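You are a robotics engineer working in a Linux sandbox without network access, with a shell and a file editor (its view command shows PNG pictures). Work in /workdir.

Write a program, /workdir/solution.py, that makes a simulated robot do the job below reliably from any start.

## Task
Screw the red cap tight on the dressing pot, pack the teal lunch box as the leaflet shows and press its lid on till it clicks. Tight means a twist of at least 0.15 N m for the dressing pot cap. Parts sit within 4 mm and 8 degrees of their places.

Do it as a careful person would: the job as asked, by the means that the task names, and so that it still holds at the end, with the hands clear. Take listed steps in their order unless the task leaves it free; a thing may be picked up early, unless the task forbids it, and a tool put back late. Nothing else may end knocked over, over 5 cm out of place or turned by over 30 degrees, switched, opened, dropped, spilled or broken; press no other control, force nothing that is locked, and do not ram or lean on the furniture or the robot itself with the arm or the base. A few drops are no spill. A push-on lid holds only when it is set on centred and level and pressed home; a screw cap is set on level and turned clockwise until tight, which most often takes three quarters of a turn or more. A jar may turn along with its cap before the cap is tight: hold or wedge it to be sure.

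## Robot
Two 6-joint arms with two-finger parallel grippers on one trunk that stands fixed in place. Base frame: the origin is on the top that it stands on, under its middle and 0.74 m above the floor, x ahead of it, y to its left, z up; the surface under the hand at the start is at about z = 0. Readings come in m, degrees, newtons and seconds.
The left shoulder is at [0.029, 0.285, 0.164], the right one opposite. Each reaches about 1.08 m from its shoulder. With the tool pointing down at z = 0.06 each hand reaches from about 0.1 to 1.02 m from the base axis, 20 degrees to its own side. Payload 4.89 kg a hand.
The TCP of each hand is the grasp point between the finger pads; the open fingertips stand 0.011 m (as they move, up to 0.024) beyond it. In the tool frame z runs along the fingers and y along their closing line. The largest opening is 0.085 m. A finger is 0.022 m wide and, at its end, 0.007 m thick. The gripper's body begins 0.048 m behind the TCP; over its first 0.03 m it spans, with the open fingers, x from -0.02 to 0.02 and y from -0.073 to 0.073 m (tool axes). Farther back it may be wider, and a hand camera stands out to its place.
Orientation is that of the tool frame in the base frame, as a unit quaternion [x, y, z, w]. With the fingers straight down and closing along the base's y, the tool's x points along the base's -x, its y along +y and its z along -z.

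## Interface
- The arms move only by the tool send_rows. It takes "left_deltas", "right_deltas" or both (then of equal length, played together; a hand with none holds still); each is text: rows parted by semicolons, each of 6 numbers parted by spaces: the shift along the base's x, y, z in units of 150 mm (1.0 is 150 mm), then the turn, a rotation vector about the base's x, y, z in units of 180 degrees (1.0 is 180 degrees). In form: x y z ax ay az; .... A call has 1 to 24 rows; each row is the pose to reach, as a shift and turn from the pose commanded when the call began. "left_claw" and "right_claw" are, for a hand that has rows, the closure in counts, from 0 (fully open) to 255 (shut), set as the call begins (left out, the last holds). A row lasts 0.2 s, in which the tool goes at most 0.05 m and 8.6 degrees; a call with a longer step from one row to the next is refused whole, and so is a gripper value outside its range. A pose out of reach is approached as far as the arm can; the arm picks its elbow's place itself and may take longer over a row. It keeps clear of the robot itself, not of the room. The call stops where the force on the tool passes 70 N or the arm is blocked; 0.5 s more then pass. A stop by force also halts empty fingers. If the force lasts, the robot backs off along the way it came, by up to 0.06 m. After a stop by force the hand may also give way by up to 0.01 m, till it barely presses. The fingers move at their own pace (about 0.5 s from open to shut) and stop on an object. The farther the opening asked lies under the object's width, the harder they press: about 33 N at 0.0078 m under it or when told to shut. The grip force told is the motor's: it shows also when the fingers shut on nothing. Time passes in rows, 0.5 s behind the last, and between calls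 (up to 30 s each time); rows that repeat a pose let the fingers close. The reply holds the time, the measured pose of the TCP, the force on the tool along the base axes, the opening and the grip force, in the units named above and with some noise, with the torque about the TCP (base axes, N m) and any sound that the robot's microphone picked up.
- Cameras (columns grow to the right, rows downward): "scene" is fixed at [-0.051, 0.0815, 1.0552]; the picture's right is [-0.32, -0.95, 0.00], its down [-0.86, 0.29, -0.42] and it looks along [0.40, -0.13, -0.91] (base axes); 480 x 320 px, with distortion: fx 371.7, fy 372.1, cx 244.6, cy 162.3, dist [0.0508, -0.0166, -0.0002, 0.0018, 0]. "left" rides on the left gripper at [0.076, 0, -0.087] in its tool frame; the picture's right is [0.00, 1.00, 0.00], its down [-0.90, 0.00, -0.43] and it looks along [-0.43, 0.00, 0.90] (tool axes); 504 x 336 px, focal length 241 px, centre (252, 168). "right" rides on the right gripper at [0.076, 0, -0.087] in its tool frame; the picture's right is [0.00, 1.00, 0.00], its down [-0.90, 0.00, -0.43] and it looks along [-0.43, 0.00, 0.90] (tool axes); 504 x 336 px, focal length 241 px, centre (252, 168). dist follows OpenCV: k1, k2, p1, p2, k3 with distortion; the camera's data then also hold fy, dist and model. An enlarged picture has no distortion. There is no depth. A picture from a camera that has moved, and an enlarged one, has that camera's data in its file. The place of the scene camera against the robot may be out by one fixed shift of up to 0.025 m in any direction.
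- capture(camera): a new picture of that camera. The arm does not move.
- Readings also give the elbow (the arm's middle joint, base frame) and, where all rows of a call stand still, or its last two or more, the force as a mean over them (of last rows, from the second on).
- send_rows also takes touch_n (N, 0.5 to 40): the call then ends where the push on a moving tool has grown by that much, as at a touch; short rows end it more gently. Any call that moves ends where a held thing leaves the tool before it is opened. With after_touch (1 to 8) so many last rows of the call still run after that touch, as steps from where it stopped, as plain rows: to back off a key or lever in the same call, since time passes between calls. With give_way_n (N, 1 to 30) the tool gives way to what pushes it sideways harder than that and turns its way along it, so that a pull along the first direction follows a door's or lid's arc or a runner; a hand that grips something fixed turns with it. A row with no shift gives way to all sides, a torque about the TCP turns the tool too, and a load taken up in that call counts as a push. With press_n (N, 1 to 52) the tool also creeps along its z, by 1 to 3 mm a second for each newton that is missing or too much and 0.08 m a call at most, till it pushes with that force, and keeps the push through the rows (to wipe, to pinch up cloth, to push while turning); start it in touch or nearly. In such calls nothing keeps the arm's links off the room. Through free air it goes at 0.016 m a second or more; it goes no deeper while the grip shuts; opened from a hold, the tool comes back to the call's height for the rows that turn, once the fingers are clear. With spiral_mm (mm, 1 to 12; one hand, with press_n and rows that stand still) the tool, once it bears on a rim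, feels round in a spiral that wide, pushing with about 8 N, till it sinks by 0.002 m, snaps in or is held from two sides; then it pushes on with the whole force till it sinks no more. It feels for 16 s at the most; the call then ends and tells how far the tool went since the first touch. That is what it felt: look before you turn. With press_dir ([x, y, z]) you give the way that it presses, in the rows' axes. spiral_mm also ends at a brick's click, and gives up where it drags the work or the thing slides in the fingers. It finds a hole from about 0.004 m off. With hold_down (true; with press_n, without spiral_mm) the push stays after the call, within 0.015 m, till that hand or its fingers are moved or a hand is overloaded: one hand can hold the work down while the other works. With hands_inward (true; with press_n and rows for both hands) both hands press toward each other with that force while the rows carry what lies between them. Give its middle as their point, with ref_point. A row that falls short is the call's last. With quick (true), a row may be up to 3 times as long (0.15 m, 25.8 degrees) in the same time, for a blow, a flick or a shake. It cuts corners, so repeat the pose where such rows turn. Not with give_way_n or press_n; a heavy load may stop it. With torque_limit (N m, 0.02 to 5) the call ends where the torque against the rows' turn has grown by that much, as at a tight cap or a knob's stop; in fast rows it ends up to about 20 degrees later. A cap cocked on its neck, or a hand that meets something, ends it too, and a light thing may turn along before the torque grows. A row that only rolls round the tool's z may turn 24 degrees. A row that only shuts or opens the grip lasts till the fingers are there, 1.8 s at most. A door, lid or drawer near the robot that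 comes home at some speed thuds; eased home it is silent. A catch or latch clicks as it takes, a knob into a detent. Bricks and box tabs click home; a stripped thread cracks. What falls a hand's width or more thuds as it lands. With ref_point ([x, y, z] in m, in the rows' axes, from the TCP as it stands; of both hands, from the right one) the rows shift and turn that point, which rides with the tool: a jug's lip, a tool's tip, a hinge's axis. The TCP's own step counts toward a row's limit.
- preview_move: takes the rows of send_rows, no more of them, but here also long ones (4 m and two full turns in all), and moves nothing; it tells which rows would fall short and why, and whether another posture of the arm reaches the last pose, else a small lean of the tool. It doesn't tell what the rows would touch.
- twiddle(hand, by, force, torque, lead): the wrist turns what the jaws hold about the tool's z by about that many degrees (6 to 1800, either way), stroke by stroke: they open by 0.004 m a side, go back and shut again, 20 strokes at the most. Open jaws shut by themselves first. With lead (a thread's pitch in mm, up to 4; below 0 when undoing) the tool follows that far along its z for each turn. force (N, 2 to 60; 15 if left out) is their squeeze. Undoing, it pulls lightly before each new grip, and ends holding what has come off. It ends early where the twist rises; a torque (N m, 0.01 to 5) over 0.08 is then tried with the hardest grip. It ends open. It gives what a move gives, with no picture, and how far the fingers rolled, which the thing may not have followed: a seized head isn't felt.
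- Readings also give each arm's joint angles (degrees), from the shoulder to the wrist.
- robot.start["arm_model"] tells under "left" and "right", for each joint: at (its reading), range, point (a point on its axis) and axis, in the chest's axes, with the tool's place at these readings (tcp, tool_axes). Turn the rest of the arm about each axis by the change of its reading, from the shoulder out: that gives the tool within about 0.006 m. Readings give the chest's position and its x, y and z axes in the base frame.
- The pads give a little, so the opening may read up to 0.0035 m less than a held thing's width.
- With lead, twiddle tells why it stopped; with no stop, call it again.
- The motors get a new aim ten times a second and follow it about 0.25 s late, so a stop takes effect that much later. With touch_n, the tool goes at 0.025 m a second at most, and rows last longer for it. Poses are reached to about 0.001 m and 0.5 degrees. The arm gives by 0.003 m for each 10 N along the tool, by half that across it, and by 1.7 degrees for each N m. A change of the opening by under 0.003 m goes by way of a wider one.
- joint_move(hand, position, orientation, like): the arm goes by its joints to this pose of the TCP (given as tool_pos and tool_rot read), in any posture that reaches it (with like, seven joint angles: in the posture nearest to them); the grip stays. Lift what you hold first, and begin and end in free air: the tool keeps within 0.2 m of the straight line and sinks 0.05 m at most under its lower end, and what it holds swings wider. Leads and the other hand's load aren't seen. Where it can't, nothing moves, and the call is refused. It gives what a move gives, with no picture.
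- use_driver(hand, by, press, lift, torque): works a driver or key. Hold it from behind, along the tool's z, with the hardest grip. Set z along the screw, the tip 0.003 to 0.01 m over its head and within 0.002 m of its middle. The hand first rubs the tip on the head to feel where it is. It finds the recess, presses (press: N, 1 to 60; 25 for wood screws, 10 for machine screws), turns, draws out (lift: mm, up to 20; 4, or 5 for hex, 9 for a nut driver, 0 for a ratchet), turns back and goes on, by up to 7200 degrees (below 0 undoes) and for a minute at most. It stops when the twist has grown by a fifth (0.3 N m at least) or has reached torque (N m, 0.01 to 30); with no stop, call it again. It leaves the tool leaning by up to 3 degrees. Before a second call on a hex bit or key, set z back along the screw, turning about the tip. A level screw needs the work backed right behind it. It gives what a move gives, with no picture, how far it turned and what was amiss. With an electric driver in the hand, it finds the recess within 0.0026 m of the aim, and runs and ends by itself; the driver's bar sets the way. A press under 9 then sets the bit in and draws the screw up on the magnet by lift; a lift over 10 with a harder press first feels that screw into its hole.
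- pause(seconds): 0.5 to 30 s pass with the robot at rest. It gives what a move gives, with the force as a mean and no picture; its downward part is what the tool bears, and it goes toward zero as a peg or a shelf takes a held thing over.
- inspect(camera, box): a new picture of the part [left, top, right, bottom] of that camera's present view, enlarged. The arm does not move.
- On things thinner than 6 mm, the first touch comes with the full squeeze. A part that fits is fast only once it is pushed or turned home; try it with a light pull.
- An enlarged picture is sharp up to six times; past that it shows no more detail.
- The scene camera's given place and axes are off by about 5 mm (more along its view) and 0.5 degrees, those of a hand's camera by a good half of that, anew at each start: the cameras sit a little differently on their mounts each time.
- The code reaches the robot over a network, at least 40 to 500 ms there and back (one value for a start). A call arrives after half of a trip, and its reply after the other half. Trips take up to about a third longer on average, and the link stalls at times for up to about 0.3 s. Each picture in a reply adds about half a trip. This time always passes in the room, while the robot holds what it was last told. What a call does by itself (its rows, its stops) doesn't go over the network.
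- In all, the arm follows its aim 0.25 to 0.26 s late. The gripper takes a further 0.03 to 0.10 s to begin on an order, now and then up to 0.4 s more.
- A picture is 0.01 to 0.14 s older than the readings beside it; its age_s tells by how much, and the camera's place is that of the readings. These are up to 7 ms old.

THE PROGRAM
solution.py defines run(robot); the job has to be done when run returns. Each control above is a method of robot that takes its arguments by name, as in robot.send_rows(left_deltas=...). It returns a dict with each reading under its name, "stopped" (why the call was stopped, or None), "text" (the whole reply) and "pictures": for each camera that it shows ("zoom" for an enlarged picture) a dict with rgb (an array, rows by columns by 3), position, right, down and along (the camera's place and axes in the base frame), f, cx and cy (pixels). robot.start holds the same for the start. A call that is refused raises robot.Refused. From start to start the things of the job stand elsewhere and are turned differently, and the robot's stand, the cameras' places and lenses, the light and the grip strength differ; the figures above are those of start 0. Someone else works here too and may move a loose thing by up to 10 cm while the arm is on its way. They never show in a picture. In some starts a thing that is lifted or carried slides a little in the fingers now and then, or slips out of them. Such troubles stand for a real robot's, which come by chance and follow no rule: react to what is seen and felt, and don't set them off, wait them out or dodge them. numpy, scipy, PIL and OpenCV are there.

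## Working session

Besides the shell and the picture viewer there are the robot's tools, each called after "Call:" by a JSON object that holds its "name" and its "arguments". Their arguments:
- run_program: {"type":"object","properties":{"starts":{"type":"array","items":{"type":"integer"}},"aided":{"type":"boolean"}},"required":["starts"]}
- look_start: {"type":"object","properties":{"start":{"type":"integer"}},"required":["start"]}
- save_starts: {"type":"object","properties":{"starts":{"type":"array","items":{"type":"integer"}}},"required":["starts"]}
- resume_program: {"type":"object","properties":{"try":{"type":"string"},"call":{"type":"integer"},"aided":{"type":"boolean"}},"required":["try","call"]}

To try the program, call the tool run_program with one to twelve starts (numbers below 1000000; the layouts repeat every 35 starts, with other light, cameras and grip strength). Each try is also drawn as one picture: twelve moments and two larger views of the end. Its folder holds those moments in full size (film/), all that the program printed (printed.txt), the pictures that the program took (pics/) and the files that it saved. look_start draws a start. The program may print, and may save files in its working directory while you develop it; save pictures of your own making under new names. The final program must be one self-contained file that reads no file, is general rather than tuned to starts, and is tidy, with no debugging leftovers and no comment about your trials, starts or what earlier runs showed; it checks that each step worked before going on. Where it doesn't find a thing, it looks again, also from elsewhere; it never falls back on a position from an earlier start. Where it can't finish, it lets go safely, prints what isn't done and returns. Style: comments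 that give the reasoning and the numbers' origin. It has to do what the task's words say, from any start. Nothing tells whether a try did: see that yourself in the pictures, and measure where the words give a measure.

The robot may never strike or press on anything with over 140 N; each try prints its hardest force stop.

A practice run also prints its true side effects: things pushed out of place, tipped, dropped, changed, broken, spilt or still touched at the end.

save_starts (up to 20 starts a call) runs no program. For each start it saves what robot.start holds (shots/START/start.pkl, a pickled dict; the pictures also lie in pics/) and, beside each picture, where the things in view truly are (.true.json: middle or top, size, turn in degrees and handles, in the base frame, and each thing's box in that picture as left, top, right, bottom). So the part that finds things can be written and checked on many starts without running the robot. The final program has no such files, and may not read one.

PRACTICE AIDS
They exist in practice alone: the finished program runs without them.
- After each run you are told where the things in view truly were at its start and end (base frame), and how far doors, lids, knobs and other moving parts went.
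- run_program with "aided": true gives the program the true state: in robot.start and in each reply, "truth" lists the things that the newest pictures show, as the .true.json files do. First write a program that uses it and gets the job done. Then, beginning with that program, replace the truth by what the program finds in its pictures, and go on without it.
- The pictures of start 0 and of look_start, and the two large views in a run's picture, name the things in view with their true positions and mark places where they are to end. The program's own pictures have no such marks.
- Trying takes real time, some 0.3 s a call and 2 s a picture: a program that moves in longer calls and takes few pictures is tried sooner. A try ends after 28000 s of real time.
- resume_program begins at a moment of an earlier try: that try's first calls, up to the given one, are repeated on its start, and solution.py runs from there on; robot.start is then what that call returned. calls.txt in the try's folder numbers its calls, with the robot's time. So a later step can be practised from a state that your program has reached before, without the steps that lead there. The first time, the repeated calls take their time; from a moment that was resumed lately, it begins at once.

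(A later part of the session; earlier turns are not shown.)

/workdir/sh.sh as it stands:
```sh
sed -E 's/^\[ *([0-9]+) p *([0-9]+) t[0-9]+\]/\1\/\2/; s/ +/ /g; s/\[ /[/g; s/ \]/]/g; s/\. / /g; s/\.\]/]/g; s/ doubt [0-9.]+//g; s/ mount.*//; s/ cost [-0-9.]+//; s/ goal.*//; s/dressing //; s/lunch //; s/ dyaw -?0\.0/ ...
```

```bash
cd /workdir; cat runs/028_start0/log.txt | sh sh.sh 200 | awk '/pick salad/{f=1} f' | head -32; echo;  cat runs/028_start0/log.txt | sh sh.sh 200 | awk '/pick lid/{f=1} f'
```

```text
270/81 pick salad tub left lean 0 open 0.028 tool yaw 90
275/82 feel False off [0.7 -0.7 -0.3] [0 -0.1 0.2] last fit salad tub at [400 261 31] err [-61.3 0.6 5.4] tilt 5.3/5 dyaw 0.3 sh [0.59]
277/82 pick grip 0.0033 28.1
280/83 in hand salad tub at [268 59 107] err [-5.2 -60.4 0.5] tilt 0.4/3 dyaw 0.2 moved [0.1 -0 1.8] [-0.1 -0.2 -0] sh [0.54, 0.54, 0.53, 0.52, 0.15, 0.24] [84]
281/84 sight_box at [278 28 33] err [-0.2 0.6 -0] tilt 0.0/0
287/84 feel True off [0.3 -0 46.7] [0.1 -0.1 -0.3]
290/85 in hand salad tub at [265 60 107] err [-4.7 -61 0.4] tilt 0.8/3 dyaw 0.3 moved [0.3 -0 0.7] [-0 0.7 -0] sh [0.55, 0.52, 0.55, 0.52, 0.39, 0.31] [82]
291/86 sight_box at [278 27 33] err [-0.1 0.5 -0] tilt 0.0/0
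294/86 feel True off [0.4 0.7 45.8] [0.4 -0.3 0.4]
297/87 in hand salad tub at [266 60 108] err [-5 -59.8 0.8] tilt 0.7/3 dyaw 0.4 moved [0.2 -0 0.2] [-0 0.5 -0] sh [0.54, 0.54, 0.54, 0.55, 0.4, 0.28] [82]
298/88 sight_box at [277 28 33] err [-0.6 0.8 -0] tilt 0.0/0
302/88 feel True off [0.8 0.5 46.8] [-0.1 -0.3 0.4]
305/89 in hand salad tub at [266 60 108] err [-5.3 -60.8 0] tilt 0.1/3 dyaw -0.2 moved [0.1 -0 -0.2] [-0 0.2 -0] sh [0.51, 0.51, 0.54, 0.52, 0.43, 0.15] [82]
306/90 sight_box at [278 28 33] err [-0.2 0.5 -0] tilt 0.0/0
314/90 feel True off [0 -0.6 47] [0.2 0.1 -0.2]
317/91 in hand salad tub at [266 61 107] err [-4.5 -60.1 0.3] tilt 0.2/3 dyaw -0.2 moved [0.1 0 0.1] [-0 0.3 0] sh [0.52, 0.54, 0.51, 0.54, 0.53, 0.33] [82]
318/92 sight_box at [278 28 33] err [0 0.7 -0] tilt 0.0/0
321/92 feel True off [0 -0.4 46.5] [0.2 -0.4 -0.3]
322/92 ! the salad tub does not go into its cell.
322/92 set_aside salad tub
323/93 in hand salad tub at [266 61 108] err [-4.9 -60.6 0.2] tilt 0.1/3 dyaw -0.2 moved [0.1 0 0.1] [-0 0.2 0] sh [0.52, 0.52, 0.54, 0.55, 0.18, 0.15] [82]
334/93 feel True off [0.2 -0.2 18.2] [1.1 -0.4 0.1]
334/93 release salad tub 0
342/97 ex box at [279 28 33] err [0.6 0.7 0] tilt 0.0/0 sh [0.97 0.99]
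348/101 ex salad tub at [361 514 20] err [0.1 0.1 0] tilt 0.0/0 dyaw 0.5 sh [1 0.97]
348/101 pick salad tub left lean 0 open 0.028 tool yaw 0
353/102 feel False off [-1.2 0.5 0.5] [-0.1 0.1 -0.2] last fit salad tub at [362 514 20] err [1.1 -0.3 0] tilt 0.0/0 dyaw 0.4 sh [1]
355/102 pick grip 0.0039 29.8
359/103 in hand salad tub at [266 61 109] err [-0.8 0.4 0.5] tilt 1.1/0 dyaw 0.1 moved [0.2 -0.1 -0.6] [0 -0.9 -0.1] sh [0.83] [86]
360/104 sight_box at [278 27 33] err [-0.3 0.5 0] tilt 0.0/0
363/104 feel True off [-0.7 -0.4 1] [0.1 0.1 -0.1]
363/104 release salad tub [0.4 -0.7 1]

485/139 pick lid right lean 0 open 0.040 tool yaw -3
490/140 feel False off [0.5 0.1 0.6] [0.3 -0 0] last fit lid at [371 -366 21] err [0.2 1 -2.7] tilt 3.5/3 dyaw 0.5 sh [0.71]
492/140 pick grip 0.0159 32.8
495/141 in hand lid at [280 28 108] err [0.5 1.1 -1] tilt 0.1/0 dyaw 0.4 moved [-0 -0.2 -2.3] [0.1 0.1 -0] sh [0.88] [103]
499/141 feel True off [0.1 -0.3 18.8] [-0.2 -0 -0.1]
500/141 r {'press_n': 10, 'spiral_mm': 4} [280.1 28.1 96] j6 -37.8 F [-4.3, 1.5, 7.5] T [-0.11, 0.07, 0.05] 0.0159 []
501/141 r {'press_n': 15} [280.6 28 95.8] j6 -37.9 F [-6.4, -0.4, 16.6] T [-0.15, 0.07, 0.0] 0.0159 []
502/141 r {'press_n': 25} [280.4 27.9 95] j6 -37.9 F [-7.8, -3.2, 24.4] T [-0.19, 0.09, 0.01] 0.0159 ['heard: snap']
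503/141 r {'press_n': 35} [280.7 28 95] j6 -38.0 F [-8.8, -2.6, 34.0] T [-0.23, 0.22, 0.0] 0.0159 []
504/141 release lid [-0.5 0.9 -0.6]
512/143 look_into_box lid at [281 27 70] err [0.1 0 -4.4] tilt 0.9/0 dyaw 0.3 sh [0.5 0.73] misfit [4.6 0.9]
512/143 ! the lid has clicked, but is not seen to sit square on the box.
517/145 look_into_box lid at [281 27 69] err [0.4 -0.1 -4.6] tilt 0.6/0 dyaw 0.5 sh [0.72 0.67] misfit [4.8 0.6]
517/145 ! the lid has clicked, but is not seen to sit square on the box.
522/147 look_into_box lid at [281 27 72] err [0.2 0.2 -2.4] tilt 0.3/0 dyaw 0.4 sh [0.74 0.88] misfit [2.7 0.3]
522/147 PRINT The box is packed and shut.
```

```bash
cd /workdir; ls; wc -l src/*.py; cat mk.sh; cat v/sim3.txt | tail -20; ps aux | grep python | head
```

```text
__pycache__
collect.py
data
dbg.py
dev.py
e1.py
e2.py
e3.py
e4.py
e5.py
e6.py
e7.py
e8.py
ed.py
exp_base.py
final.py
fit0.py
fit1.py
fit2.py
fit3.py
fit4.py
lg.sh
mk.sh
mont.py
off.py
pics
room.py
runs
sh.sh
shots
showc.py
sim.py
solution.py
src
src_020
src_023
src_025
start0
t_box.py
t_cal.py
t_cal2.py
t_cal3.py
t_cal4.py
t_col.py
t_edge.py
t_ex.py
t_extra.py
t_fit.py
t_in.py
t_kin.py
t_low.py
t_m.py
t_mk.py
t_one.py
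t_prof.py
t_r.py
t_s2.py
t_s3.py
t_sb.py
t_self.py
t_self2.py
t_shape.py
t_shape2.py
t_show.py
t_side.py
t_spot.py
t_t.py
t_v.py
t_way.py
t_x.py
v
x_explore.py
    92 src/10_head.py
   164 src/20_parts.py
   353 src/30_vision.py
    70 src/35_spot.py
   121 src/40_body.py
    88 src/45_table.py
   321 src/50_hand.py
   160 src/60_search.py
   197 src/70_handle.py
   194 src/80_cap.py
   248 src/90_job.py
  2008 total
cat src/*.py > final.py; cat final.py dbg.py "$@" > solution.py; python -c "
import ast;ast.parse(open('solution.py').read())"; python -m pyflakes final.py 2>/dev/null; wc -l final.py
1100 ok 561s cpu 56 ['9x reloc dressing pot', '1x !the dressing pot does not come to lie as it is needed. @cap_pot>screw_cap_on>arrange', '1x reloc cap']
1122 FAIL 331s cpu 528 ['8x reloc fork', '8x !the fork cannot be moved to where it is needed. @pack>put_in>fetch_for_box>fetch>arrange>plan_move>plan_move', '1x Not done: pack the fork, check the packing, press the lid on.']
1422 FAIL 285s cpu 444 ['8x reloc fork', '8x !the fork cannot be moved to where it is needed. @pack>put_in>fetch_for_box>fetch>arrange>plan_move>plan_move', '1x Not done: pack the fork, check the packing, press the lid on.']
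90 of 92 [(('capp', 0, 51), 90), (('capp', 2, 53), 1), (('capp', 2, 55), 1), (('chic', 0, 63), 88), (('chic', 2, 64), 1), (('chic', 2, 68), 1), (('chic', 15, 65), 2), (('fork', 0, 64), 88), (('fork', 2, 65), 1), (('fork', 2, 68), 1), (('ice ', 0, 22), 88), (('ice ', 2, 26), 1), (('ice ', 2, 27), 1), (('ice ', 15, 24), 2), (('sala', 0, 41), 88), (('sala', 2, 45), 1), (('sala', 2, 46), 1), (('sala', 30, 47), 2)]
agent     8188  0.0  0.0   4320  2672 ?        S    04:44   0:00 grep python
```

```bash
cd /workdir; cat src/10_head.py src/20_parts.py
```

```text
"""Cap the dressing pot, pack the teal lunch box as its leaflet shows and click the lid on.

The hand cameras do all the seeing.  Each part is found by its colour, and its pose is measured
by fitting the outline of its known shape to enlarged pictures.  The cells of the box leave about
1 mm of play, so a part is measured once more in the fingers, right over the box, before it goes in.

Lengths are in metres, angles in degrees and forces in newtons.  A pose is a 4 x 4 matrix, in the
base frame unless said otherwise.
"""
import itertools
import re
from collections import namedtuple
from contextlib import suppress

import cv2
import numpy as np
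from scipy import ndimage
from scipy.spatial.transform import Rotation

X, Y, Z = np.eye(3)


class Trouble(Exception):
    """A step did not work; the caller looks again and tries anew."""


class NoWay(Trouble):
    """A hand could not get to where it was sent; another pose may do."""


# ---------------------------------------------------------------------------------------------
# Poses

def shift(vector):
    pose = np.eye(4)
    pose[:3, 3] = vector
    return pose


def turn(rotation_vector):
    pose = np.eye(4)
    pose[:3, :3] = cv2.Rodrigues(np.radians(np.asarray(rotation_vector, float)))[0]
    return pose


def inverse(pose):
    return np.linalg.inv(pose)


def apply(pose, points):
    return np.asarray(points) @ pose[:3, :3].T + pose[:3, 3]


def unit(vector):
    return vector / (np.linalg.norm(vector, axis=-1, keepdims=True) + 1e-12)


def turn_between(start, end):
    """The rotation vector, about the base's axes, that takes one pose's axes to the other's."""
    return Rotation.from_matrix(end[:3, :3] @ start[:3, :3].T).as_rotvec(degrees=True)


def gap(start, end):
    """How far two poses lie apart: (distance, angle)."""
    return np.linalg.norm(end[:3, 3] - start[:3, 3]), np.linalg.norm(turn_between(start, end))


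def angle_between(a, b):
    return np.degrees(np.arccos(np.clip(unit(a) @ unit(b), -1, 1)))


def tilt_of(pose):
    return angle_between(pose[:3, 2], Z)


def yaw_of(pose):
    return np.degrees(np.arctan2(pose[1, 0], pose[0, 0]))


def blend(start, end, share):
    """The pose at a share of the straight way from start to end."""
    pose = turn(turn_between(start, end) * share) @ start
    pose[:3, 3] = start[:3, 3] + (end[:3, 3] - start[:3, 3]) * share
    return pose


def pointing_down(point, yaw, lean=0.0):
    """A tool pose, fingers down.  At yaw 0 they close along y, with the camera on the -x side;
    a lean above 0 swings the gripper's body away from the camera's side."""
    return shift(point) @ turn(Z * yaw) @ turn(Y * (180 + lean))


# ---------------------------------------------------------------------------------------------
# The things on the table.  Each has its origin in the middle of its underside, z up and x along
# its length.  The sizes were measured in calibrated pictures from many sides.

WALL = 0.003        # the thickness of the walls and dividers


def rounded_block(length, width, bottom, top, corner, bevel=0.001, middle=0.0):
    """Points on a block with round corners and edges; a cylinder if the corners meet."""
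    points = []
    steps = 13 if 2 * corner > 0.9 * width else 5
    for quarter, (sx, sy) in enumerate(((1, 1), (-1, 1), (-1, -1), (1, -1))):
        for around, up in itertools.product(np.radians(np.linspace(0, 90, steps) + 90 * quarter),
                                            np.radians([0, 45, 90])):
            radius, rise = corner - bevel + bevel * np.cos(up), bevel * (np.sin(up) - 1)
            x = middle + sx * (length / 2 - corner) + radius * np.cos(around)
            y = sy * (width / 2 - corner) + radius * np.sin(around)
            points += [[x, y, top + rise], [x, y, bottom - rise]]
    return np.array(points)


def cylinder(diameter, bottom, top):
    return rounded_block(diameter, diameter, bottom, top, diameter / 2, 0.0012)


def rim(length, width, height, corner):
    """The four straight stretches of a tub's rim, as (start, end)."""
    x, y = (length - WALL) / 2, (width - WALL) / 2
    return [line for side in (-1, 1) for line in ([[corner - x, side * y, height], [x - corner, side * y, height]],
                                                  [[side * x, corner - y, height], [side * x, y - corner, height]])]


def ring(diameter, height):
    """A round rim, as short straight stretches."""
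    points = [apply(turn(Z * angle), [(diameter - WALL) / 2, 0, height]) for angle in range(0, 361, 15)]
    return list(zip(points, points[1:]))


# A way to hold a part: its width there, how high the fingertips stand, the places along the tool's
# x to choose from, and the tool's yaw.  All count with the part resting as a rotation vector says.
Pinch = namedtuple('Pinch', 'width tips slides yaw rest', defaults=[(0,), 0, 0 * Z])


class Part:
    """A rigid thing as the cameras see it and the fingers take it.

    pieces: (colour, points) of convex pieces whose outline shows against other colours.
    ridges: (start, end) of the tops of thin walls, which show as bright lines.
    turns: in how many turns about z it looks the same; 0 for a round thing.
    trusted_above: lower down, the outline is lost in the table's mirror image.
    pattern: its look from above at pattern_height, as rectangles (weight, length, width, x of
    the middle) laid over each other.  Its colour fills those of positive weight, not the others.
    base: about how high above the table its underside usually lies.
    marked: 1 if its top has a mouth or a print and its underside is blank, -1 for the reverse.
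    sides: if it can topple, the rotation vectors to the sides from which it can be stood up again.
    blocks: (low corner, high corner) of what the hands must keep off.
    pinches: it is packed by the first; the others serve to move it out of an awkward place.
    """

    def __init__(self, name, size, colour, pieces=(), ridges=(), turns=2, trusted_above=-1.0, pattern=None,
                 pattern_height=None, base=0.004, marked=0, sides=(), blocks=None, pinches=()):
        self.name, self.size, self.colour = name, np.array(size), colour
        self.pieces, self.ridges = list(pieces), np.array(ridges, float)
        self.turns, self.trusted_above = turns, trusted_above
        self.pattern = pattern or [(-1, size[0] + 0.03, size[1] + 0.03, 0), (1, size[0], size[1], 0)]
        self.pattern_height, self.base = size[2] / 2 if pattern_height is None else pattern_height, base
        self.marked, self.sides, self.pinches = marked, sides, pinches
        self.middle, self.radius = Z * size[2] / 2, np.linalg.norm(size) / 2
        self.corners = np.array(list(itertools.product((-0.5, 0.5), (-0.5, 0.5), (0, 1)))) * self.size
        self.hull = np.vstack([points for _, points in self.pieces]) if self.pieces else self.corners
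        self.blocks = np.array(blocks or [(self.corners[0], self.corners[-1])])
        radius = min(min(size) / 2, 0.012)
        axes = [np.linspace(-half, half, int(np.ceil(half / 0.016)) + 1) for half in self.size / 2 - radius]
        self.balls = np.array([[*(centre + self.middle), radius] for centre in itertools.product(*axes)])

    def resting(self, rest):
        """The part's pose when it is turned by a rotation vector and lies on the origin."""
        pose = turn(rest) @ shift(-self.middle)
        return shift(-Z * apply(pose, self.hull)[:, 2].min()) @ pose

    def around(self, pose, margin=0.006):
        """The corners of a block that holds the part with a margin."""
        return apply(pose, self.corners + np.sign(self.corners - self.middle) * margin)


def wall(start, end, top):
    """A wall of the box along a line (x, y), as a block."""
    return np.append(np.minimum(start, end) - WALL / 2, 0), np.append(np.maximum(start, end) + WALL / 2, top)


def walls_round(middle, length, width, top):
    corners = np.array([[-1, -1], [1, -1], [1, 1], [-1, 1]]) * [length - WALL, width - WALL] / 2 + middle
    return [wall(start, end, top) for start, end in zip(corners, np.roll(corners, 1, 0))]


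# Its ridges are the long divider, the cross divider, and the fork's two rests and two end stops.
# Its blocks are the outer walls, the three dividers and the kerbs round the ice brick's seat.
BOX = Part('lunch box', (0.200, 0.135, 0.066), 'teal', [('teal', rounded_block(0.200, 0.135, 0.004, 0.066, 0.006))],
           ridges=[[[-0.09, 0.03725, 0.054], [0.09, 0.03725, 0.054]], [[0.0345, -0.045, 0.036], [0.0345, 0.02, 0.036]]]
           + [[[side * x, 0.042, z], [side * x, 0.061, z]] for side in (-1, 1) for x, z in ((0.053, 0.046), (0.0765, 0.056))],
           turns=1, trusted_above=0.06, pattern_height=0.066, base=0,
           pattern=[(-1, 0.224, 0.159, 0), (1, 0.200, 0.135, 0), (0, 0.186, 0.121, 0)],
           blocks=walls_round([0, 0], 0.200, 0.135, 0.066) + walls_round([-0.032, -0.0145], 0.118, 0.063, 0.012)
           + [wall([-0.098, 0.03725], [0.098, 0.03725], 0.054), wall([0.0345, -0.066], [0.0345, 0.036], 0.036),
              wall([0.0345, -0.0145], [0.098, -0.0145], 0.036)])
ICE = Part('ice brick', (0.110, 0.055, 0.016), 'blue',
           [('blue', rounded_block(0.111, 0.0554, 0, 0.016, 0.004, 0.0035))], marked=1, sides=[Y * 90],
           pinches=[Pinch(0.055, 0.006, (0, -0.012, 0.012))]
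           + [Pinch(width, tips, (0, -0.02, 0.02, -0.04, 0.04), rest=rest) for width, tips, rest in
              ((0.055, 0.004, 0 * Z), (0.055, 0.004, Y * 180), (0.016, 0.025, X * 90), (0.016, 0.025, -X * 90))])
# Cream hardly shows against the white board, so the salad tub is known by its rim and divider.
# It is wider than the fingers open, and is carried by that divider.
SALAD = Part('salad tub', (0.127, 0.097, 0.040), 'bright',
             ridges=rim(0.127, 0.097, 0.040, 0.006) + [[[0, -0.041, 0.040], [0, 0.041, 0.040]]],
             pattern=[(1, 0.129, 0.099, 0)] + [(weight, 0.056 - inset, 0.088 - inset, x) for x in (-0.031, 0.031)
                                               for weight, inset in ((-1, 0), (0, 0.016))], pattern_height=0.040, base=0.006,
             pinches=[Pinch(0.004, 0.025, yaw=90), Pinch(0.004, 0.03, (-0.02, 0.02), 90)])
POT = Part('dressing pot', (0.042, 0.042, 0.056), 'yellow',
           [('yellow', cylinder(0.042, 0, 0.0475)), ('yellow', cylinder(0.037, 0.040, 0.056))], turns=0,
           ridges=ring(0.038, 0.056), sides=[Y * 90], pinches=[Pinch(0.042, 0.022)])
CAP = Part('cap', (0.044, 0.044, 0.014), 'red', [('red', cylinder(0.0444, 0, 0.014))], turns=0,
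           marked=-1, sides=[Y * 90], pinches=[Pinch(0.044, 0.003), Pinch(0.044, 0.003, rest=Y * 180)])
CAP_SEAT = 0.047        # height of the tight cap's lower edge on the pot
CAPPED_POT = Part('capped dressing pot', (0.044, 0.044, CAP_SEAT + 0.014), 'red',
                  [('yellow', cylinder(0.042, 0, CAP_SEAT)), ('red', cylinder(0.0444, CAP_SEAT, CAP_SEAT + 0.014))],
                  turns=0, pattern_height=0.048, sides=[Y * 90],
                  pinches=[Pinch(0.044, CAP_SEAT + 0.003), Pinch(0.042, 0.018), Pinch(0.042, 0.018, rest=Y * 180)])
CHICKPEAS = Part('chickpea tub', (0.058, 0.046, 0.056), 'orange',
                 [('orange', np.vstack([rounded_block(0.0538, 0.0414, 0, 0.004, 0.005, 0.002),
                                        rounded_block(0.0584, 0.0462, 0.052, 0.057, 0.005, 0.002)]))],
                 ridges=rim(0.0586, 0.0464, 0.057, 0.004), marked=1, sides=[X * 90, Y * 90],
                 pinches=[Pinch(0.046, 0.046), Pinch(0.044, 0.022), Pinch(0.056, 0.022, yaw=90)])
FORK = Part('fork', (0.145, 0.022, 0.008), 'green',
            [('green', rounded_block(0.104, 0.012, 0, 0.008, 0.002, 0.002, middle=-0.0205)),
             ('green', rounded_block(0.046, 0.022, 0, 0.008, 0.002, 0.002, middle=0.0495))], turns=1,
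            pattern=[(-1, 0.165, 0.040, 0), (1, 0.145, 0.014, 0), (1, 0.046, 0.022, 0.0495)], base=0.016,
            pinches=[Pinch(0.012, 0.0, (0, -0.01, 0.01)), Pinch(0.012, 0.002, np.arange(-0.06, 0.02, 0.01))])
LID_TOP = 0.014
LID = Part('lid', (0.208, 0.142, 0.036), 'teal',
           [('teal', rounded_block(0.208, 0.1428, 0, LID_TOP, 0.009, 0.0035)),
            ('handle', rounded_block(0.070, 0.0156, LID_TOP - 0.002, 0.0368, 0.0038, 0.0038))],
           pattern=[(-1, 0.232, 0.166, 0), (1, 0.208, 0.142, 0), (-12, 0.070, 0.016, 0)], pattern_height=0.016, base=0.008,
           blocks=[([-0.104, -0.071, 0], [0.104, 0.071, LID_TOP]), ([-0.035, -0.008, 0], [0.035, 0.008, 0.036])],
           pinches=[Pinch(0.016, 0.017)])

# Two boards lie under the parts; on the white one the fork lies on rests twice as high.
BOARD_TOP = 0.008
GREY_BOARD = Part('grey board', (0.260, 0.240, BOARD_TOP), 'grey')
WHITE_BOARD = Part('white board', (0.260, 0.200, BOARD_TOP), 'grey')
BOARDS = (GREY_BOARD, WHITE_BOARD)
# The leaflet stands across the far side and leans back; its origin is the middle of its foot.
LEAFLET = Part('leaflet', (0.006, 0.420, 0.320), 'grey', pattern_height=0.003, base=0,
               pattern=[(-1, 0.07, 0.49, 0), (1, 0.035, 0.425, 0.0175)],
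               blocks=[([-0.01, -0.22, 0], [0.05, 0.22, 0.33])])
LEAFLET_LEAN = 33

# The leaflet's steps in their order: each part's place in the box (x, y, z of its underside).
# The fork's tines point to +x.
PLACES = {ICE: (-0.032, -0.0145, 0.004), SALAD: (-0.032, -0.0144, 0.020), CAPPED_POT: (0.0666, 0.0114, 0.004),
          CHICKPEAS: (0.0665, -0.04025, 0.004), FORK: (0, 0.0516, 0.046), LID: (0, 0, 0.056)}
CONTENTS = [part for part in PLACES if part is not LID]
FLAT_PARTS = (ICE, FORK)
```

```bash
cd /workdir; sh mk.sh; cat src/30_vision.py src/35_spot.py
```

```text
2008 final.py
# ---------------------------------------------------------------------------------------------
# Seeing

PICTURE_SIZE = np.array([504, 336])
FOCAL_LENGTH = 240.9
# The stated place of a hand camera in the tool frame; its axes are right, down and along.
CAMERA = np.array([[0, -0.9027, -0.4303, 0.076], [1, 0, 0, 0], [0, -0.4303, 0.9027, -0.087], [0, 0, 0, 1]])
# A line of sight 12 degrees above the picture's middle passes well clear of the fingers.
SIGHT = CAMERA[:3, :3] @ [0, -np.sin(np.radians(12)), np.cos(np.radians(12))]

# Each camera's colour cast is taken out by bringing the table's wood to this mix of red, green
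# and blue.  Wood then has a hue of about 33 degrees and a saturation under 0.55.
WOOD = np.array([1.23, 1.0, 0.71], np.float32)
# colour: the least saturation at each of some hues.  Light from the wood pulls the hue of a shaded
# side toward the wood's own, and takes the saturation out of blue.
COLOURS = {'red': {-16: 0.42, 8: 0.42, 19: 0.64}, 'orange': {13: 0.58, 26: 0.58, 31: 0.63},
           'yellow': {32: 0.76, 37: 0.66, 46: 0.55, 68: 0.55}, 'green': {70: 0.33, 126: 0.33},
           'teal': {147: 0.24, 185: 0.24, 200: 0.30}, 'blue': {203: 0.30, 212: 0.22, 240: 0.18}}


def ramp(values, middle, width):
    return np.clip((values - middle) / width + 0.5, 0, 1)


def colour_share(rgb, colour):
    """From 0 to 1: how surely each pixel has the colour."""
    if colour == 'handle':
        return 1 - colour_share(rgb, 'teal')
    hue, saturation, value = np.moveaxis(cv2.cvtColor(rgb, cv2.COLOR_RGB2HSV), -1, 0)
    if colour == 'bright':      # cream stands out most in blue
        light = np.log(rgb[..., 2] + 10)
        return ramp(light - cv2.GaussianBlur(light, (0, 0), 6), 0, 0.8)
    if colour == 'grey':        # here wood counts against it, and other colours may lie on top
        wood = ramp(14 - np.abs(hue - 32), 0, 4) * ramp(saturation, 0.31, 0.06)
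        return (1 + ramp(-saturation, -0.28, 0.08) - wood) / 2
    hue, hues = (hue + 60) % 360 - 60, list(COLOURS[colour])
    least = np.interp(hue, hues, list(COLOURS[colour].values())).astype(np.float32)
    if colour == 'yellow':      # in bright light its red and green are cut off, and it turns pale
        least -= 0.45 * ramp(hue, 48, 8) * ramp(value, 170, 60)
    return ramp(np.minimum(hue - hues[0], hues[-1] - hue), 0, 4) * ramp(saturation, least, 0.14) * ramp(value, 16, 12)


def wood_balance(rgb):
    """Gains for a camera, from a picture whose middle shows mostly table."""
    rgb = rgb[:, 110:-110].astype(np.float32)
    hue, saturation, value = np.moveaxis(cv2.cvtColor(rgb, cv2.COLOR_RGB2HSV), -1, 0)
    wood = rgb[(hue > 10) & (hue < 60) & (saturation > 0.25) & (value > 50) & (value < 250)]
    if len(wood) < 1000:
        raise Trouble('the table is not in view')
    return WOOD / np.median(wood / wood[:, 1:2], axis=0)


class View:
    """A picture of a hand camera, with the camera's pose and what may have been in its way."""

    def __init__(self, hand, picture=None):
        self.hand = hand
        self.stated = hand.pose @ CAMERA
        self.focal, self.centre = FOCAL_LENGTH, PICTURE_SIZE / 2
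        if picture is None:
            return
        # The picture's axes have more digits than the tool's reading, but its position is a
        # millimetre or two off, while the tool's is true.
        self.stated[:3, :3] = np.array([picture['right'], picture['down'], picture['along']]).T
        self.stated[:3, 3] = hand.pose[:3, 3] - (self.stated @ inverse(CAMERA))[:3, :3] @ -CAMERA[:3, 3]
        self.focal, self.centre = picture['f'], np.array([picture['cx'], picture['cy']]) - 0.5
        if hand.gains is None:
            hand.gains = wood_balance(picture['rgb'])
        self.rgb = cv2.GaussianBlur(picture['rgb'].astype(np.float32), (0, 0), 0.6) * hand.gains
        self.rgb = self.rgb.clip(0, 255 * hand.gains.min())      # what was cut off stays white
        links = np.vstack([MAST] + [arm_foot_balls(h.side) for h in (hand, hand.other)]
                          + [h.balls(h.pose[None], bare=True)[0] for h in (hand, hand.other)])
        self.links = links[np.linalg.norm(links[:, :3] - self.stated[:3, 3], axis=1) > links[:, 3] + 0.02]
        self.things = {part: pose for part, pose in hand.cell.table.poses.items() if part not in BOARDS}
        self.things.update({h.load: h.pose @ h.load_pose for h in (hand, hand.other) if h.load})

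    @property
    def camera(self):
        return self.stated @ self.hand.mount

    def project(self, points):
        local = apply(inverse(self.camera), points)
        return local[..., :2] / np.maximum(local[..., 2:], 1e-3) * self.focal + self.centre

    def pixel_size(self, points):
        return apply(inverse(self.camera), points)[..., 2] / self.focal

    def shows(self, points, border=3):
        """Whether points lie in the picture and not behind a part of the robot."""
        pixels = self.project(points)
        inside = ((pixels > border) & (pixels < PICTURE_SIZE - 1 - border)).all(-1)
        rays, links = points[inside] - self.camera[:3, 3], self.links[:, :3] - self.camera[:3, 3]
        length = np.linalg.norm(rays, axis=1, keepdims=True)
        along = np.clip((rays / length) @ links.T, 0, length)
        squares = (links ** 2).sum(1) - 2 * along * ((rays / length) @ links.T) + along ** 2
        inside[inside] = (squares > (self.links[:, 3] + 0.0015) ** 2).all(1)
        return inside

    def crosses(self, things, points, reach=1.0, margin=0.0):
        """Whether the lines of sight to points, lengthened by a factor, pass through known things."""
        crossed = np.zeros(len(points), bool)
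        for part in things:
            to_part = inverse(self.things[part])
            eye = apply(to_part, self.camera[:3, 3])
            bounds = ((part.blocks + [[-margin], [margin]])[:, :, None] - eye) / (apply(to_part, points) - eye + 1e-12)
            enter, leave = bounds.min(1).max(-1), bounds.max(1).min(-1)
            crossed |= ((enter < leave) & (enter < reach) & (leave > 0)).any(0)
        return crossed

    def sample(self, pixels, image=None):
        pixels = pixels.clip(-10, 1000).astype(np.float32)
        return cv2.remap(self.rgb if image is None else image, pixels[..., 0], pixels[..., 1],
                         cv2.INTER_LINEAR, borderMode=cv2.BORDER_REPLICATE)


def outline_points(view, part, pose):
    """For each piece: its colour, points on its outline (part frame) and the outward directions."""
    hulls = []
    for _, points in part.pieces:
        pixels = view.project(apply(pose, points))
        order = cv2.convexHull(pixels.astype(np.float32), returnPoints=False)[:, 0]
        hulls.append((points[order], pixels[order]))
    for (colour, _), (points, pixels) in zip(part.pieces, hulls):
        sides = np.roll(pixels, -1, 0) - pixels
        ends = np.append(0, np.cumsum(np.linalg.norm(sides, axis=1)))
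        spots = np.linspace(0, ends[-1], int(np.clip(ends[-1] / 4, 16, 120)), endpoint=False)
        side = np.searchsorted(ends, spots, side='right') - 1
        share = ((spots - ends[side]) / np.diff(ends)[side])[:, None]
        spots = points[side] * (1 - share) + np.roll(points, -1, 0)[side] * share
        outward = unit(sides[side][:, ::-1] * [1, -1])
        keep = spots[:, 2] > part.trusted_above
        for (other_colour, _), (_, other) in zip(part.pieces, hulls):
            if other is not pixels and colour != 'handle' and other_colour != 'handle':
                keep &= [cv2.pointPolygonTest(other.astype(np.float32), tuple(pixel), True) < -1
                         for pixel in view.project(apply(pose, spots))]
        yield colour, spots[keep], outward[keep]


def find_steps(view, colour, pixels, outward, size, reach, any_edge):
    """Along each outward line, where the colour ends: (offset in pixels, whether it was found).
    Glare and deep shade wipe colours out; with any_edge, a sharp change of any kind then counts."""
    glint = int(np.clip(0.005 / size, 3, 16))       # samples, of half a pixel, in 2.5 mm
    count = 2 * int(np.ceil(reach))
    offsets = np.arange(-count - 8 - glint, count + 9 + glint) / 2
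    lines = view.sample(pixels[:, None] + offsets[:, None] * outward[:, None])
    shares = colour_share(lines, colour)
    if colour != 'handle':
        # A rounded edge glints white; a thin bright line right beyond the colour belongs to it.
        light = np.log(lines[..., 2] + 10)
        thin = light - ndimage.grey_opening(light, (1, 2 * glint + 1))
        behind = ndimage.maximum_filter1d(shares, glint + 1, origin=glint // 2)
        shares = np.maximum(shares, np.minimum(ramp(thin, 0.12, 0.1), behind))
    lines, shares, offsets = lines[:, glint:-glint], shares[:, glint:-glint], offsets[glint:-glint]

    def falls(values):      # the mean over four pixels before each place, less that over four behind it
        total = np.cumsum(values, axis=1)
        return (2 * total[:, 8:-8] - total[:, :-16] - total[:, 16:]) / 8

    step, nearness = falls(shares), 1 - 0.3 * (offsets[8:-8] / (reach + 1)) ** 2
    rows, best = np.arange(len(step)), (step * nearness).argmax(1)
    found = step[rows, best] > 0.4
    if any_edge:
        contrast = np.linalg.norm(falls(np.log(lines + 12)), axis=2)
        sharpest = contrast.argmax(1)
        best = np.where(found, best, sharpest)
        found |= (contrast[rows, sharpest] > 0.25) & (np.abs(sharpest - count) < count)
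    # The edge lies at the steepest change of colour close to that step.
    slope = np.linalg.norm(lines[:, 2:] - lines[:, :-2], axis=2)[rows[:, None], best[:, None] + np.arange(3, 13)]
    weight = (slope - 0.6 * slope.max(1, keepdims=True)).clip(0) + 1e-6
    return offsets[best + 4] + 0.5 * (weight @ np.arange(10)) / weight.sum(1), found


def find_ridges(view, pixels, across, half_width, reach):
    """Along each line, the middle of a bright stripe: (offset in pixels, its contrast)."""
    fine = 4        # samples in half a stripe
    step = np.maximum(half_width, 0.9)[:, None] / fine
    count = int(np.ceil(reach / np.median(step))) + 1
    offsets = np.arange(-count - 2 * fine, count + 2 * fine + 1) * step
    lines = np.mean([view.sample(pixels[:, None] + offsets[..., None] * across[:, None]
                                 + slide * across[:, None, ::-1] * [1, -1]) for slide in (-2, 0, 2)], axis=0)
    light = np.log(lines[..., 1] + 2 * lines[..., 2] + 30)
    stripe = np.concatenate([-np.ones(fine), [0], np.ones(2 * fine - 1) * 2 * fine / (2 * fine - 1), [0], -np.ones(fine)])[1:-1]
    stripe -= stripe.mean()
    contrast = ndimage.correlate1d(light, stripe / stripe.clip(0).sum(), axis=1)[:, 2 * fine:-2 * fine]
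    best = (contrast * (1 - 0.4 * np.linspace(-1, 1, 2 * count + 1) ** 2))[:, 1:-1].argmax(1) + 1
    before, peak, after = (contrast[np.arange(len(best)), best + k] for k in (-1, 0, 1))
    between = np.clip((after - before) / (4 * peak - 2 * before - 2 * after + 1e-9), -1, 1)
    return (best - count + between) * step[:, 0], peak


def find_edges(view, part, pose, reach, any_edge=False):
    """Match the part's outline and ridges to the picture, within reach of where they should be.

    Returns the matched points (part frame), for each the plane through the camera on which the
    picture puts it (camera frame, scaled to give distances in pixels), and how many were tried."""
    lines = list(outline_points(view, part, pose))
    if len(part.ridges) and angle_between(view.camera[:3, 3] - apply(pose, part.ridges[0, 0]), pose[:3, 2]) < 65:
        points, across = [], []
        for start, end in part.ridges:
            count = int(np.ceil(np.linalg.norm(end - start) / min(0.004, part.radius / 14)))
            points.append(start + (end - start) * (np.arange(count)[:, None] + 0.5) / count)
            along = np.diff(view.project(apply(pose, [start, end])), axis=0)
            across.append(np.repeat(unit(along[:, ::-1] * [1, -1]), count, axis=0))
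        lines.append((None, np.vstack(points), np.vstack(across)))
    matched, planes, tried = [np.zeros((0, 3))], [np.zeros((0, 3))], 0
    for colour, points, directions in lines:
        others, world = view.things.keys() - {part}, apply(pose, points)
        # An edge does not show behind another thing, nor before one of its own colour.
        shown = (view.shows(world) & ~view.crosses(others, world)
                 & ~view.crosses([other for other in others if other.colour == colour], world, np.inf))
        if not shown.any():
            continue
        points, directions = points[shown], directions[shown]
        pixels, size = view.project(apply(pose, points)), view.pixel_size(apply(pose, points))
        pixel_reach = np.clip(reach / np.median(size), 2, 60)
        if colour is None:
            offsets, contrast = find_ridges(view, pixels, directions, WALL / 2 / size, pixel_reach)
            found = contrast > 0.06
        else:
            offsets, found = find_steps(view, colour, pixels, directions, np.median(size), pixel_reach, any_edge)
        edge = ((pixels - view.centre) * directions).sum(1) + offsets
        matched.append(points[found])
        planes.append((np.column_stack([directions, -edge / view.focal]) / size[:, None])[found])
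        tried += len(points)
    return np.vstack(matched), np.vstack(planes), tried


def nudge(six):
    """A small move: a shift, then a rotation vector in radians."""
    return shift(six[:3]) @ turn(np.degrees(six[3:]))


def spreads(x, y, z, about_x, about_y, about_z):
    return np.append([x, y, z], np.radians([about_x, about_y, about_z]))


# How far a fit may be expected to move a part from the first guess.
FREE = spreads(0.03, 0.03, 0.02, 15, 15, 20)
ON_THE_TABLE = spreads(0.03, 0.03, 1e-5, 0.002, 0.002, 20)
LAST_LOOK = spreads(0.003, 0.003, 1e-4, 0.1, 0.1, 2)
IN_THE_BOX = spreads(0.01, 0.01, 0.01, 4, 4, 10)
# In the tool's axes.  The flat pads fix three of these, and a load slides along the fingers first.
IN_THE_FINGERS = spreads(0.0007, 0.0005, 0.004, 0.7, 4, 0.7)
SHAKEN = spreads(0.008, 0.001, 0.008, 1.4, 10, 1.4)
MOUNT = spreads(0.004, 0.004, 0.004, 0.4, 0.4, 0.4)
FAR_REACH = (0.016, 0.012, 0.007, 0.004, 0.002, 0.0012)
NEAR_REACH = (0.006, 0.003, 0.0015, 0.0012)


class Fit:
    """The pose at which a part best matches some views, by robust least squares.

    spread tells how far it may differ from the guess, about the anchor (the part's middle if left
    out).  With a hand given, the place of that hand's camera is solved for too.  A part that is
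    expected at the guess may do without its colour in the last rounds.  shares tells for each
    view what share of the edges in sight were found where the pose puts them."""

    def __init__(self, part, views, guess, spread=FREE, reaches=FAR_REACH, anchor=None, hand=None, expected=False):
        anchor = guess @ shift(part.middle) if anchor is None else anchor
        stiffness = 1 / np.append(spread, MOUNT) ** 2
        moved = np.zeros(12)
        self.part, self.pose = part, guess
        for reach in reaches:
            edges = [find_edges(view, part, self.pose, reach, expected and reach <= 0.002) for view in views]
            for _ in range(4):
                normal, pull = np.diag(stiffness), -stiffness * moved
                for view, (points, planes, _) in zip(views, edges):
                    slopes, misses = self.misses(view, points, planes, anchor @ shift(moved[:3]))
                    slopes[:, 6:] *= view.hand is hand
                    tolerance = max(0.6, 0.25 * reach / view.pixel_size(self.pose[:3, 3]))
                    # Neighbouring edge points share their errors, so each counts as good to 3 pixels.
                    weighted = slopes / (1 + (misses / tolerance) ** 2)[:, None] ** 1.5 / 3 ** 2
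                    normal, pull = normal + weighted.T @ slopes, pull - weighted.T @ misses
                change = np.linalg.solve(normal, pull)
                pivot = anchor @ shift(moved[:3])
                self.pose = pivot @ nudge(change[:6]) @ inverse(pivot) @ self.pose
                moved += change
                if hand is not None:
                    hand.mount = hand.mount @ nudge(change[6:])
        self.doubt = np.sqrt(np.diag(np.linalg.inv(normal)))[:6]
        self.hits = np.array([(np.abs(self.misses(view, points, planes, anchor)[1])
                               < max(1.0, 0.0008 / view.pixel_size(self.pose[:3, 3]))).sum()
                              for view, (points, planes, _) in zip(views, edges)])
        self.tried = np.array([tried for _, _, tried in edges])
        self.shares = self.hits / np.maximum(self.tried, 20)
        self.share = self.hits.sum() / max(self.tried.sum(), 20)

    def misses(self, view, points, planes, pivot):
        """By how many pixels each point misses its edge, and how that changes with the unknowns."""
        world = apply(self.pose, points)
        in_camera, in_pivot = apply(inverse(view.camera), world), apply(inverse(pivot), world)
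        normals = planes @ view.camera[:3, :3].T @ pivot[:3, :3]
        slopes = np.hstack([normals, np.cross(in_pivot, normals), -planes, -np.cross(in_camera, planes)])
        return slopes, (planes * in_camera).sum(1)


def confirm(part, views, pose, spread=LAST_LOOK, anchor=None):
    """Fit a part that should be within a few millimetres of a pose."""
    return Fit(part, views, pose, spread, FAR_REACH[2:], anchor, expected=True)


def looks_wrong(part, pose, views):
    """Whether a view shows a blank face where the pose has the marked one, or the reverse."""
    patch = np.stack(np.meshgrid(*[np.linspace(-0.31, 0.31, 40)] * 2, [0.0]), -1).reshape(-1, 3) * min(part.size[:2])
    for view, side in itertools.product(views, (1, -1) if part.marked else ()):
        points = apply(pose, patch + part.middle * (1 + side))
        if (angle_between(view.camera[:3, 3] - points[0], side * pose[:3, 2]) < 60 and view.shows(points).all()
                and not view.crosses(view.things.keys() - {part}, points).any()):
            light = np.log(view.sample(view.project(points).reshape(40, 40, 2)).sum(-1) + 20)
            grain = np.std(light - cv2.GaussianBlur(light, (0, 0), 6))
            if (grain > 0.05) != (side == part.marked):     # blank faces give under 0.035, marked ones over 0.07
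                return True
    return False


def lowest(part, pose):
    return apply(pose, part.hull)[:, 2].min()


def best_fit(part, views, middle, yaw, last_pose):
    """Fit a part whose middle and yaw are roughly known, in whichever way it has come to rest.
    Its last pose is among the first guesses, which tells apart poses that look alike."""
    def merit(fit):     # nothing sinks into the table, and things mostly stand upright
        return (fit.share - 0.3 * looks_wrong(part, fit.pose, views) - 0.1 * round(tilt_of(fit.pose) / 90)
                - 40 * max(0, -0.001 - lowest(part, fit.pose)))

    def fits(rest, yaws):
        return [Fit(part, views, shift(middle) @ turn(Z * angle) @ turn(rest) @ shift(-part.middle), spread)
                for angle in yaws]

    # The slim fork shows little of a roll about its length, and cannot rest so.
    spread = FREE / [1, 1, 1, 30 if part is FORK else 1, 1, 1]
    # A nearly square blot tells little about the yaw.
    upright = [0] if not part.turns else yaw + np.arange(0, 360 / part.turns, 180 if part.size[0] > 0.1 else 45)
    best = max(fits(0 * Z, upright) + fits(turn_between(np.eye(4), last_pose), [0]), key=merit)
    # Dropped, a part may lean on something, or have toppled.
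    yaws = yaw + np.arange(0, 360, 180 if part.size[0] > 0.1 else 45)
    for tilt in (90, 180, 45, 135) if part.sides else (30, 55):
        if merit(best) < 0.78:
            for axis in (X, Y) if part.turns == 2 else (X, Y, -X, -Y) if part.turns else (Y,):
                best = max([best] + fits(axis * tilt, upright if tilt == 180 else yaws), key=merit)
    best = Fit(part, views, best.pose, spread)
    # Tilt and height are the least sure.  Across a board's edge a small part leans by 10 degrees
    # or more, and the lid by 3; if it leans less, it simply lies flat on something.
    if tilt_of(best.pose) < np.degrees(0.7 * BOARD_TOP / part.size[0]):
        level = turn(Z * yaw_of(best.pose))
        level[:3, 3] = apply(best.pose, part.middle) - part.middle
        height = np.round(level[2, 3] / BOARD_TOP) * BOARD_TOP
        if abs(height - level[2, 3]) < 0.003 and 0 <= height <= 2 * BOARD_TOP:
            flat = Fit(part, views, shift(Z * (height - level[2, 3])) @ level, ON_THE_TABLE, NEAR_REACH)
            flat.shares, flat.share, flat.doubt = best.shares, best.share, best.doubt
            return flat
    return best
CELL = 0.0025       # of the maps of the table that are searched
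WHOLE_TABLE = ([0.32, 0.0], [0.36, 0.70])


def colour_map(views, colour, points, covers):
    """The colour's share at a level grid of points; its mean share where no view shows them."""
    total, count = np.zeros(points.shape[:2], np.float32), np.zeros(points.shape[:2], np.float32)
    coarse = points[2::4, 2::4].reshape(-1, 3)
    for view in views:
        shown = view.shows(coarse) & ~view.crosses(view.things.keys() & covers, coarse, np.inf, 0.01)
        shown = np.kron(shown.reshape(len(points) // 4, -1), np.ones((4, 4), np.float32))
        total += shown * view.sample(view.project(points), colour_share(view.rgb, colour))
        count += shown
    return (total - count * total.sum() / max(count.sum(), 1)) / np.maximum(count, 1)


def spot(part, views, area=WHOLE_TABLE, yaws=None, rise=0.0):
    """Where, with its middle in an area (middle, half sizes), the part's pattern best matches the
    views: three times (score up to 1, level pose).  It is looked for a rise above its usual base."""
    reach = int(max(np.hypot(length + 2 * abs(x), width) for _, length, width, x in part.pattern) / 2 / CELL) + 1
    counts = (np.array(area[1]) / CELL + reach).astype(int) // 2 * 2 + 2
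    height = part.base + rise + part.pattern_height
    grid = np.stack(np.meshgrid(*[np.arange(-n, n) * CELL for n in counts], indexing='ij'), -1)
    # The leaflet has pictures of all the parts, and the box and its lid are of one colour.
    lid_on_box = LID in views[0].things and views[0].things[LID][2, 3] > 0.03
    covers = ({LEAFLET, BOX, LID} if part.colour == 'teal' and not lid_on_box else {LEAFLET}) - {part}
    shares = colour_map(views, part.colour, np.insert(grid + area[0], 2, height, axis=2), covers)
    if yaws is None:
        yaws = np.arange(0, 360 / part.turns, 6 if part.size[0] > 0.1 else 15) if part.turns else [0]
    offsets = np.stack(np.meshgrid(*[np.arange(-reach, reach + 1) * CELL] * 2, indexing='ij'), -1)
    scores = []
    for yaw in yaws:
        local = offsets @ turn(Z * yaw)[:2, :2]
        weights = np.zeros(local.shape[:2])
        for weight, length, width, x in part.pattern:
            inside = ramp((np.array([length, width]) / 2 - np.abs(local - [x, 0])).min(-1), 0, CELL)
            weights += inside * (weight - weights)
        weights /= np.where(weights > 0, weights.clip(0).sum(), (-weights).clip(0).sum())
        scores.append(cv2.filter2D(shares, -1, weights, borderType=cv2.BORDER_CONSTANT))
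    best, turned = np.max(scores, 0), np.argmax(scores, 0)
    best[(np.abs(grid) > area[1]).any(-1)] = -1
    found = []
    for _ in range(3):
        cell = np.unravel_index(best.argmax(), best.shape)
        found.append((best[cell], shift([*(grid[cell] + area[0]), part.base + rise]) @ turn(Z * yaws[turned[cell]])))
        best[np.linalg.norm(grid - grid[cell], axis=-1) < 0.05] = -1
    return found


def blot_middle(view, part, point):
    """The middle of the coloured blot that a tall part makes round a point, at that point's height."""
    rows, columns = np.indices(view.rgb.shape[:2])
    near = np.hypot(*(np.stack([columns, rows]) - view.project(point)[:, None, None])) < 1.6 * part.radius / view.pixel_size(point)
    mask = near & (np.max([colour_share(view.rgb, colour) for colour, _ in part.pieces], 0) > 0.5)
    labels, count = ndimage.label(ndimage.binary_dilation(ndimage.binary_opening(mask), iterations=2))
    if not count:
        return point
    blot = np.argwhere(labels == 1 + np.bincount(labels.ravel())[1:].argmax())[:, ::-1]
    moments = cv2.moments(cv2.convexHull(blot.astype(np.int32)))
    ray = view.camera[:3, :3] @ np.append((np.array([moments['m10'], moments['m01']]) / moments['m00'] - view.centre) / view.focal, 1)
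    return view.camera[:3, 3] + ray * (point[2] - view.camera[2, 3]) / ray[2]


def meeting_point(views, points):
    """The point nearest to the lines of sight from each view through its point."""
    eyes = [view.camera[:3, 3] for view in views]
    across = [np.eye(3) - np.outer(unit(point - eye), unit(point - eye)) for point, eye in zip(points, eyes)]
    return np.linalg.solve(sum(across), sum(plane @ eye for plane, eye in zip(across, eyes)))
```

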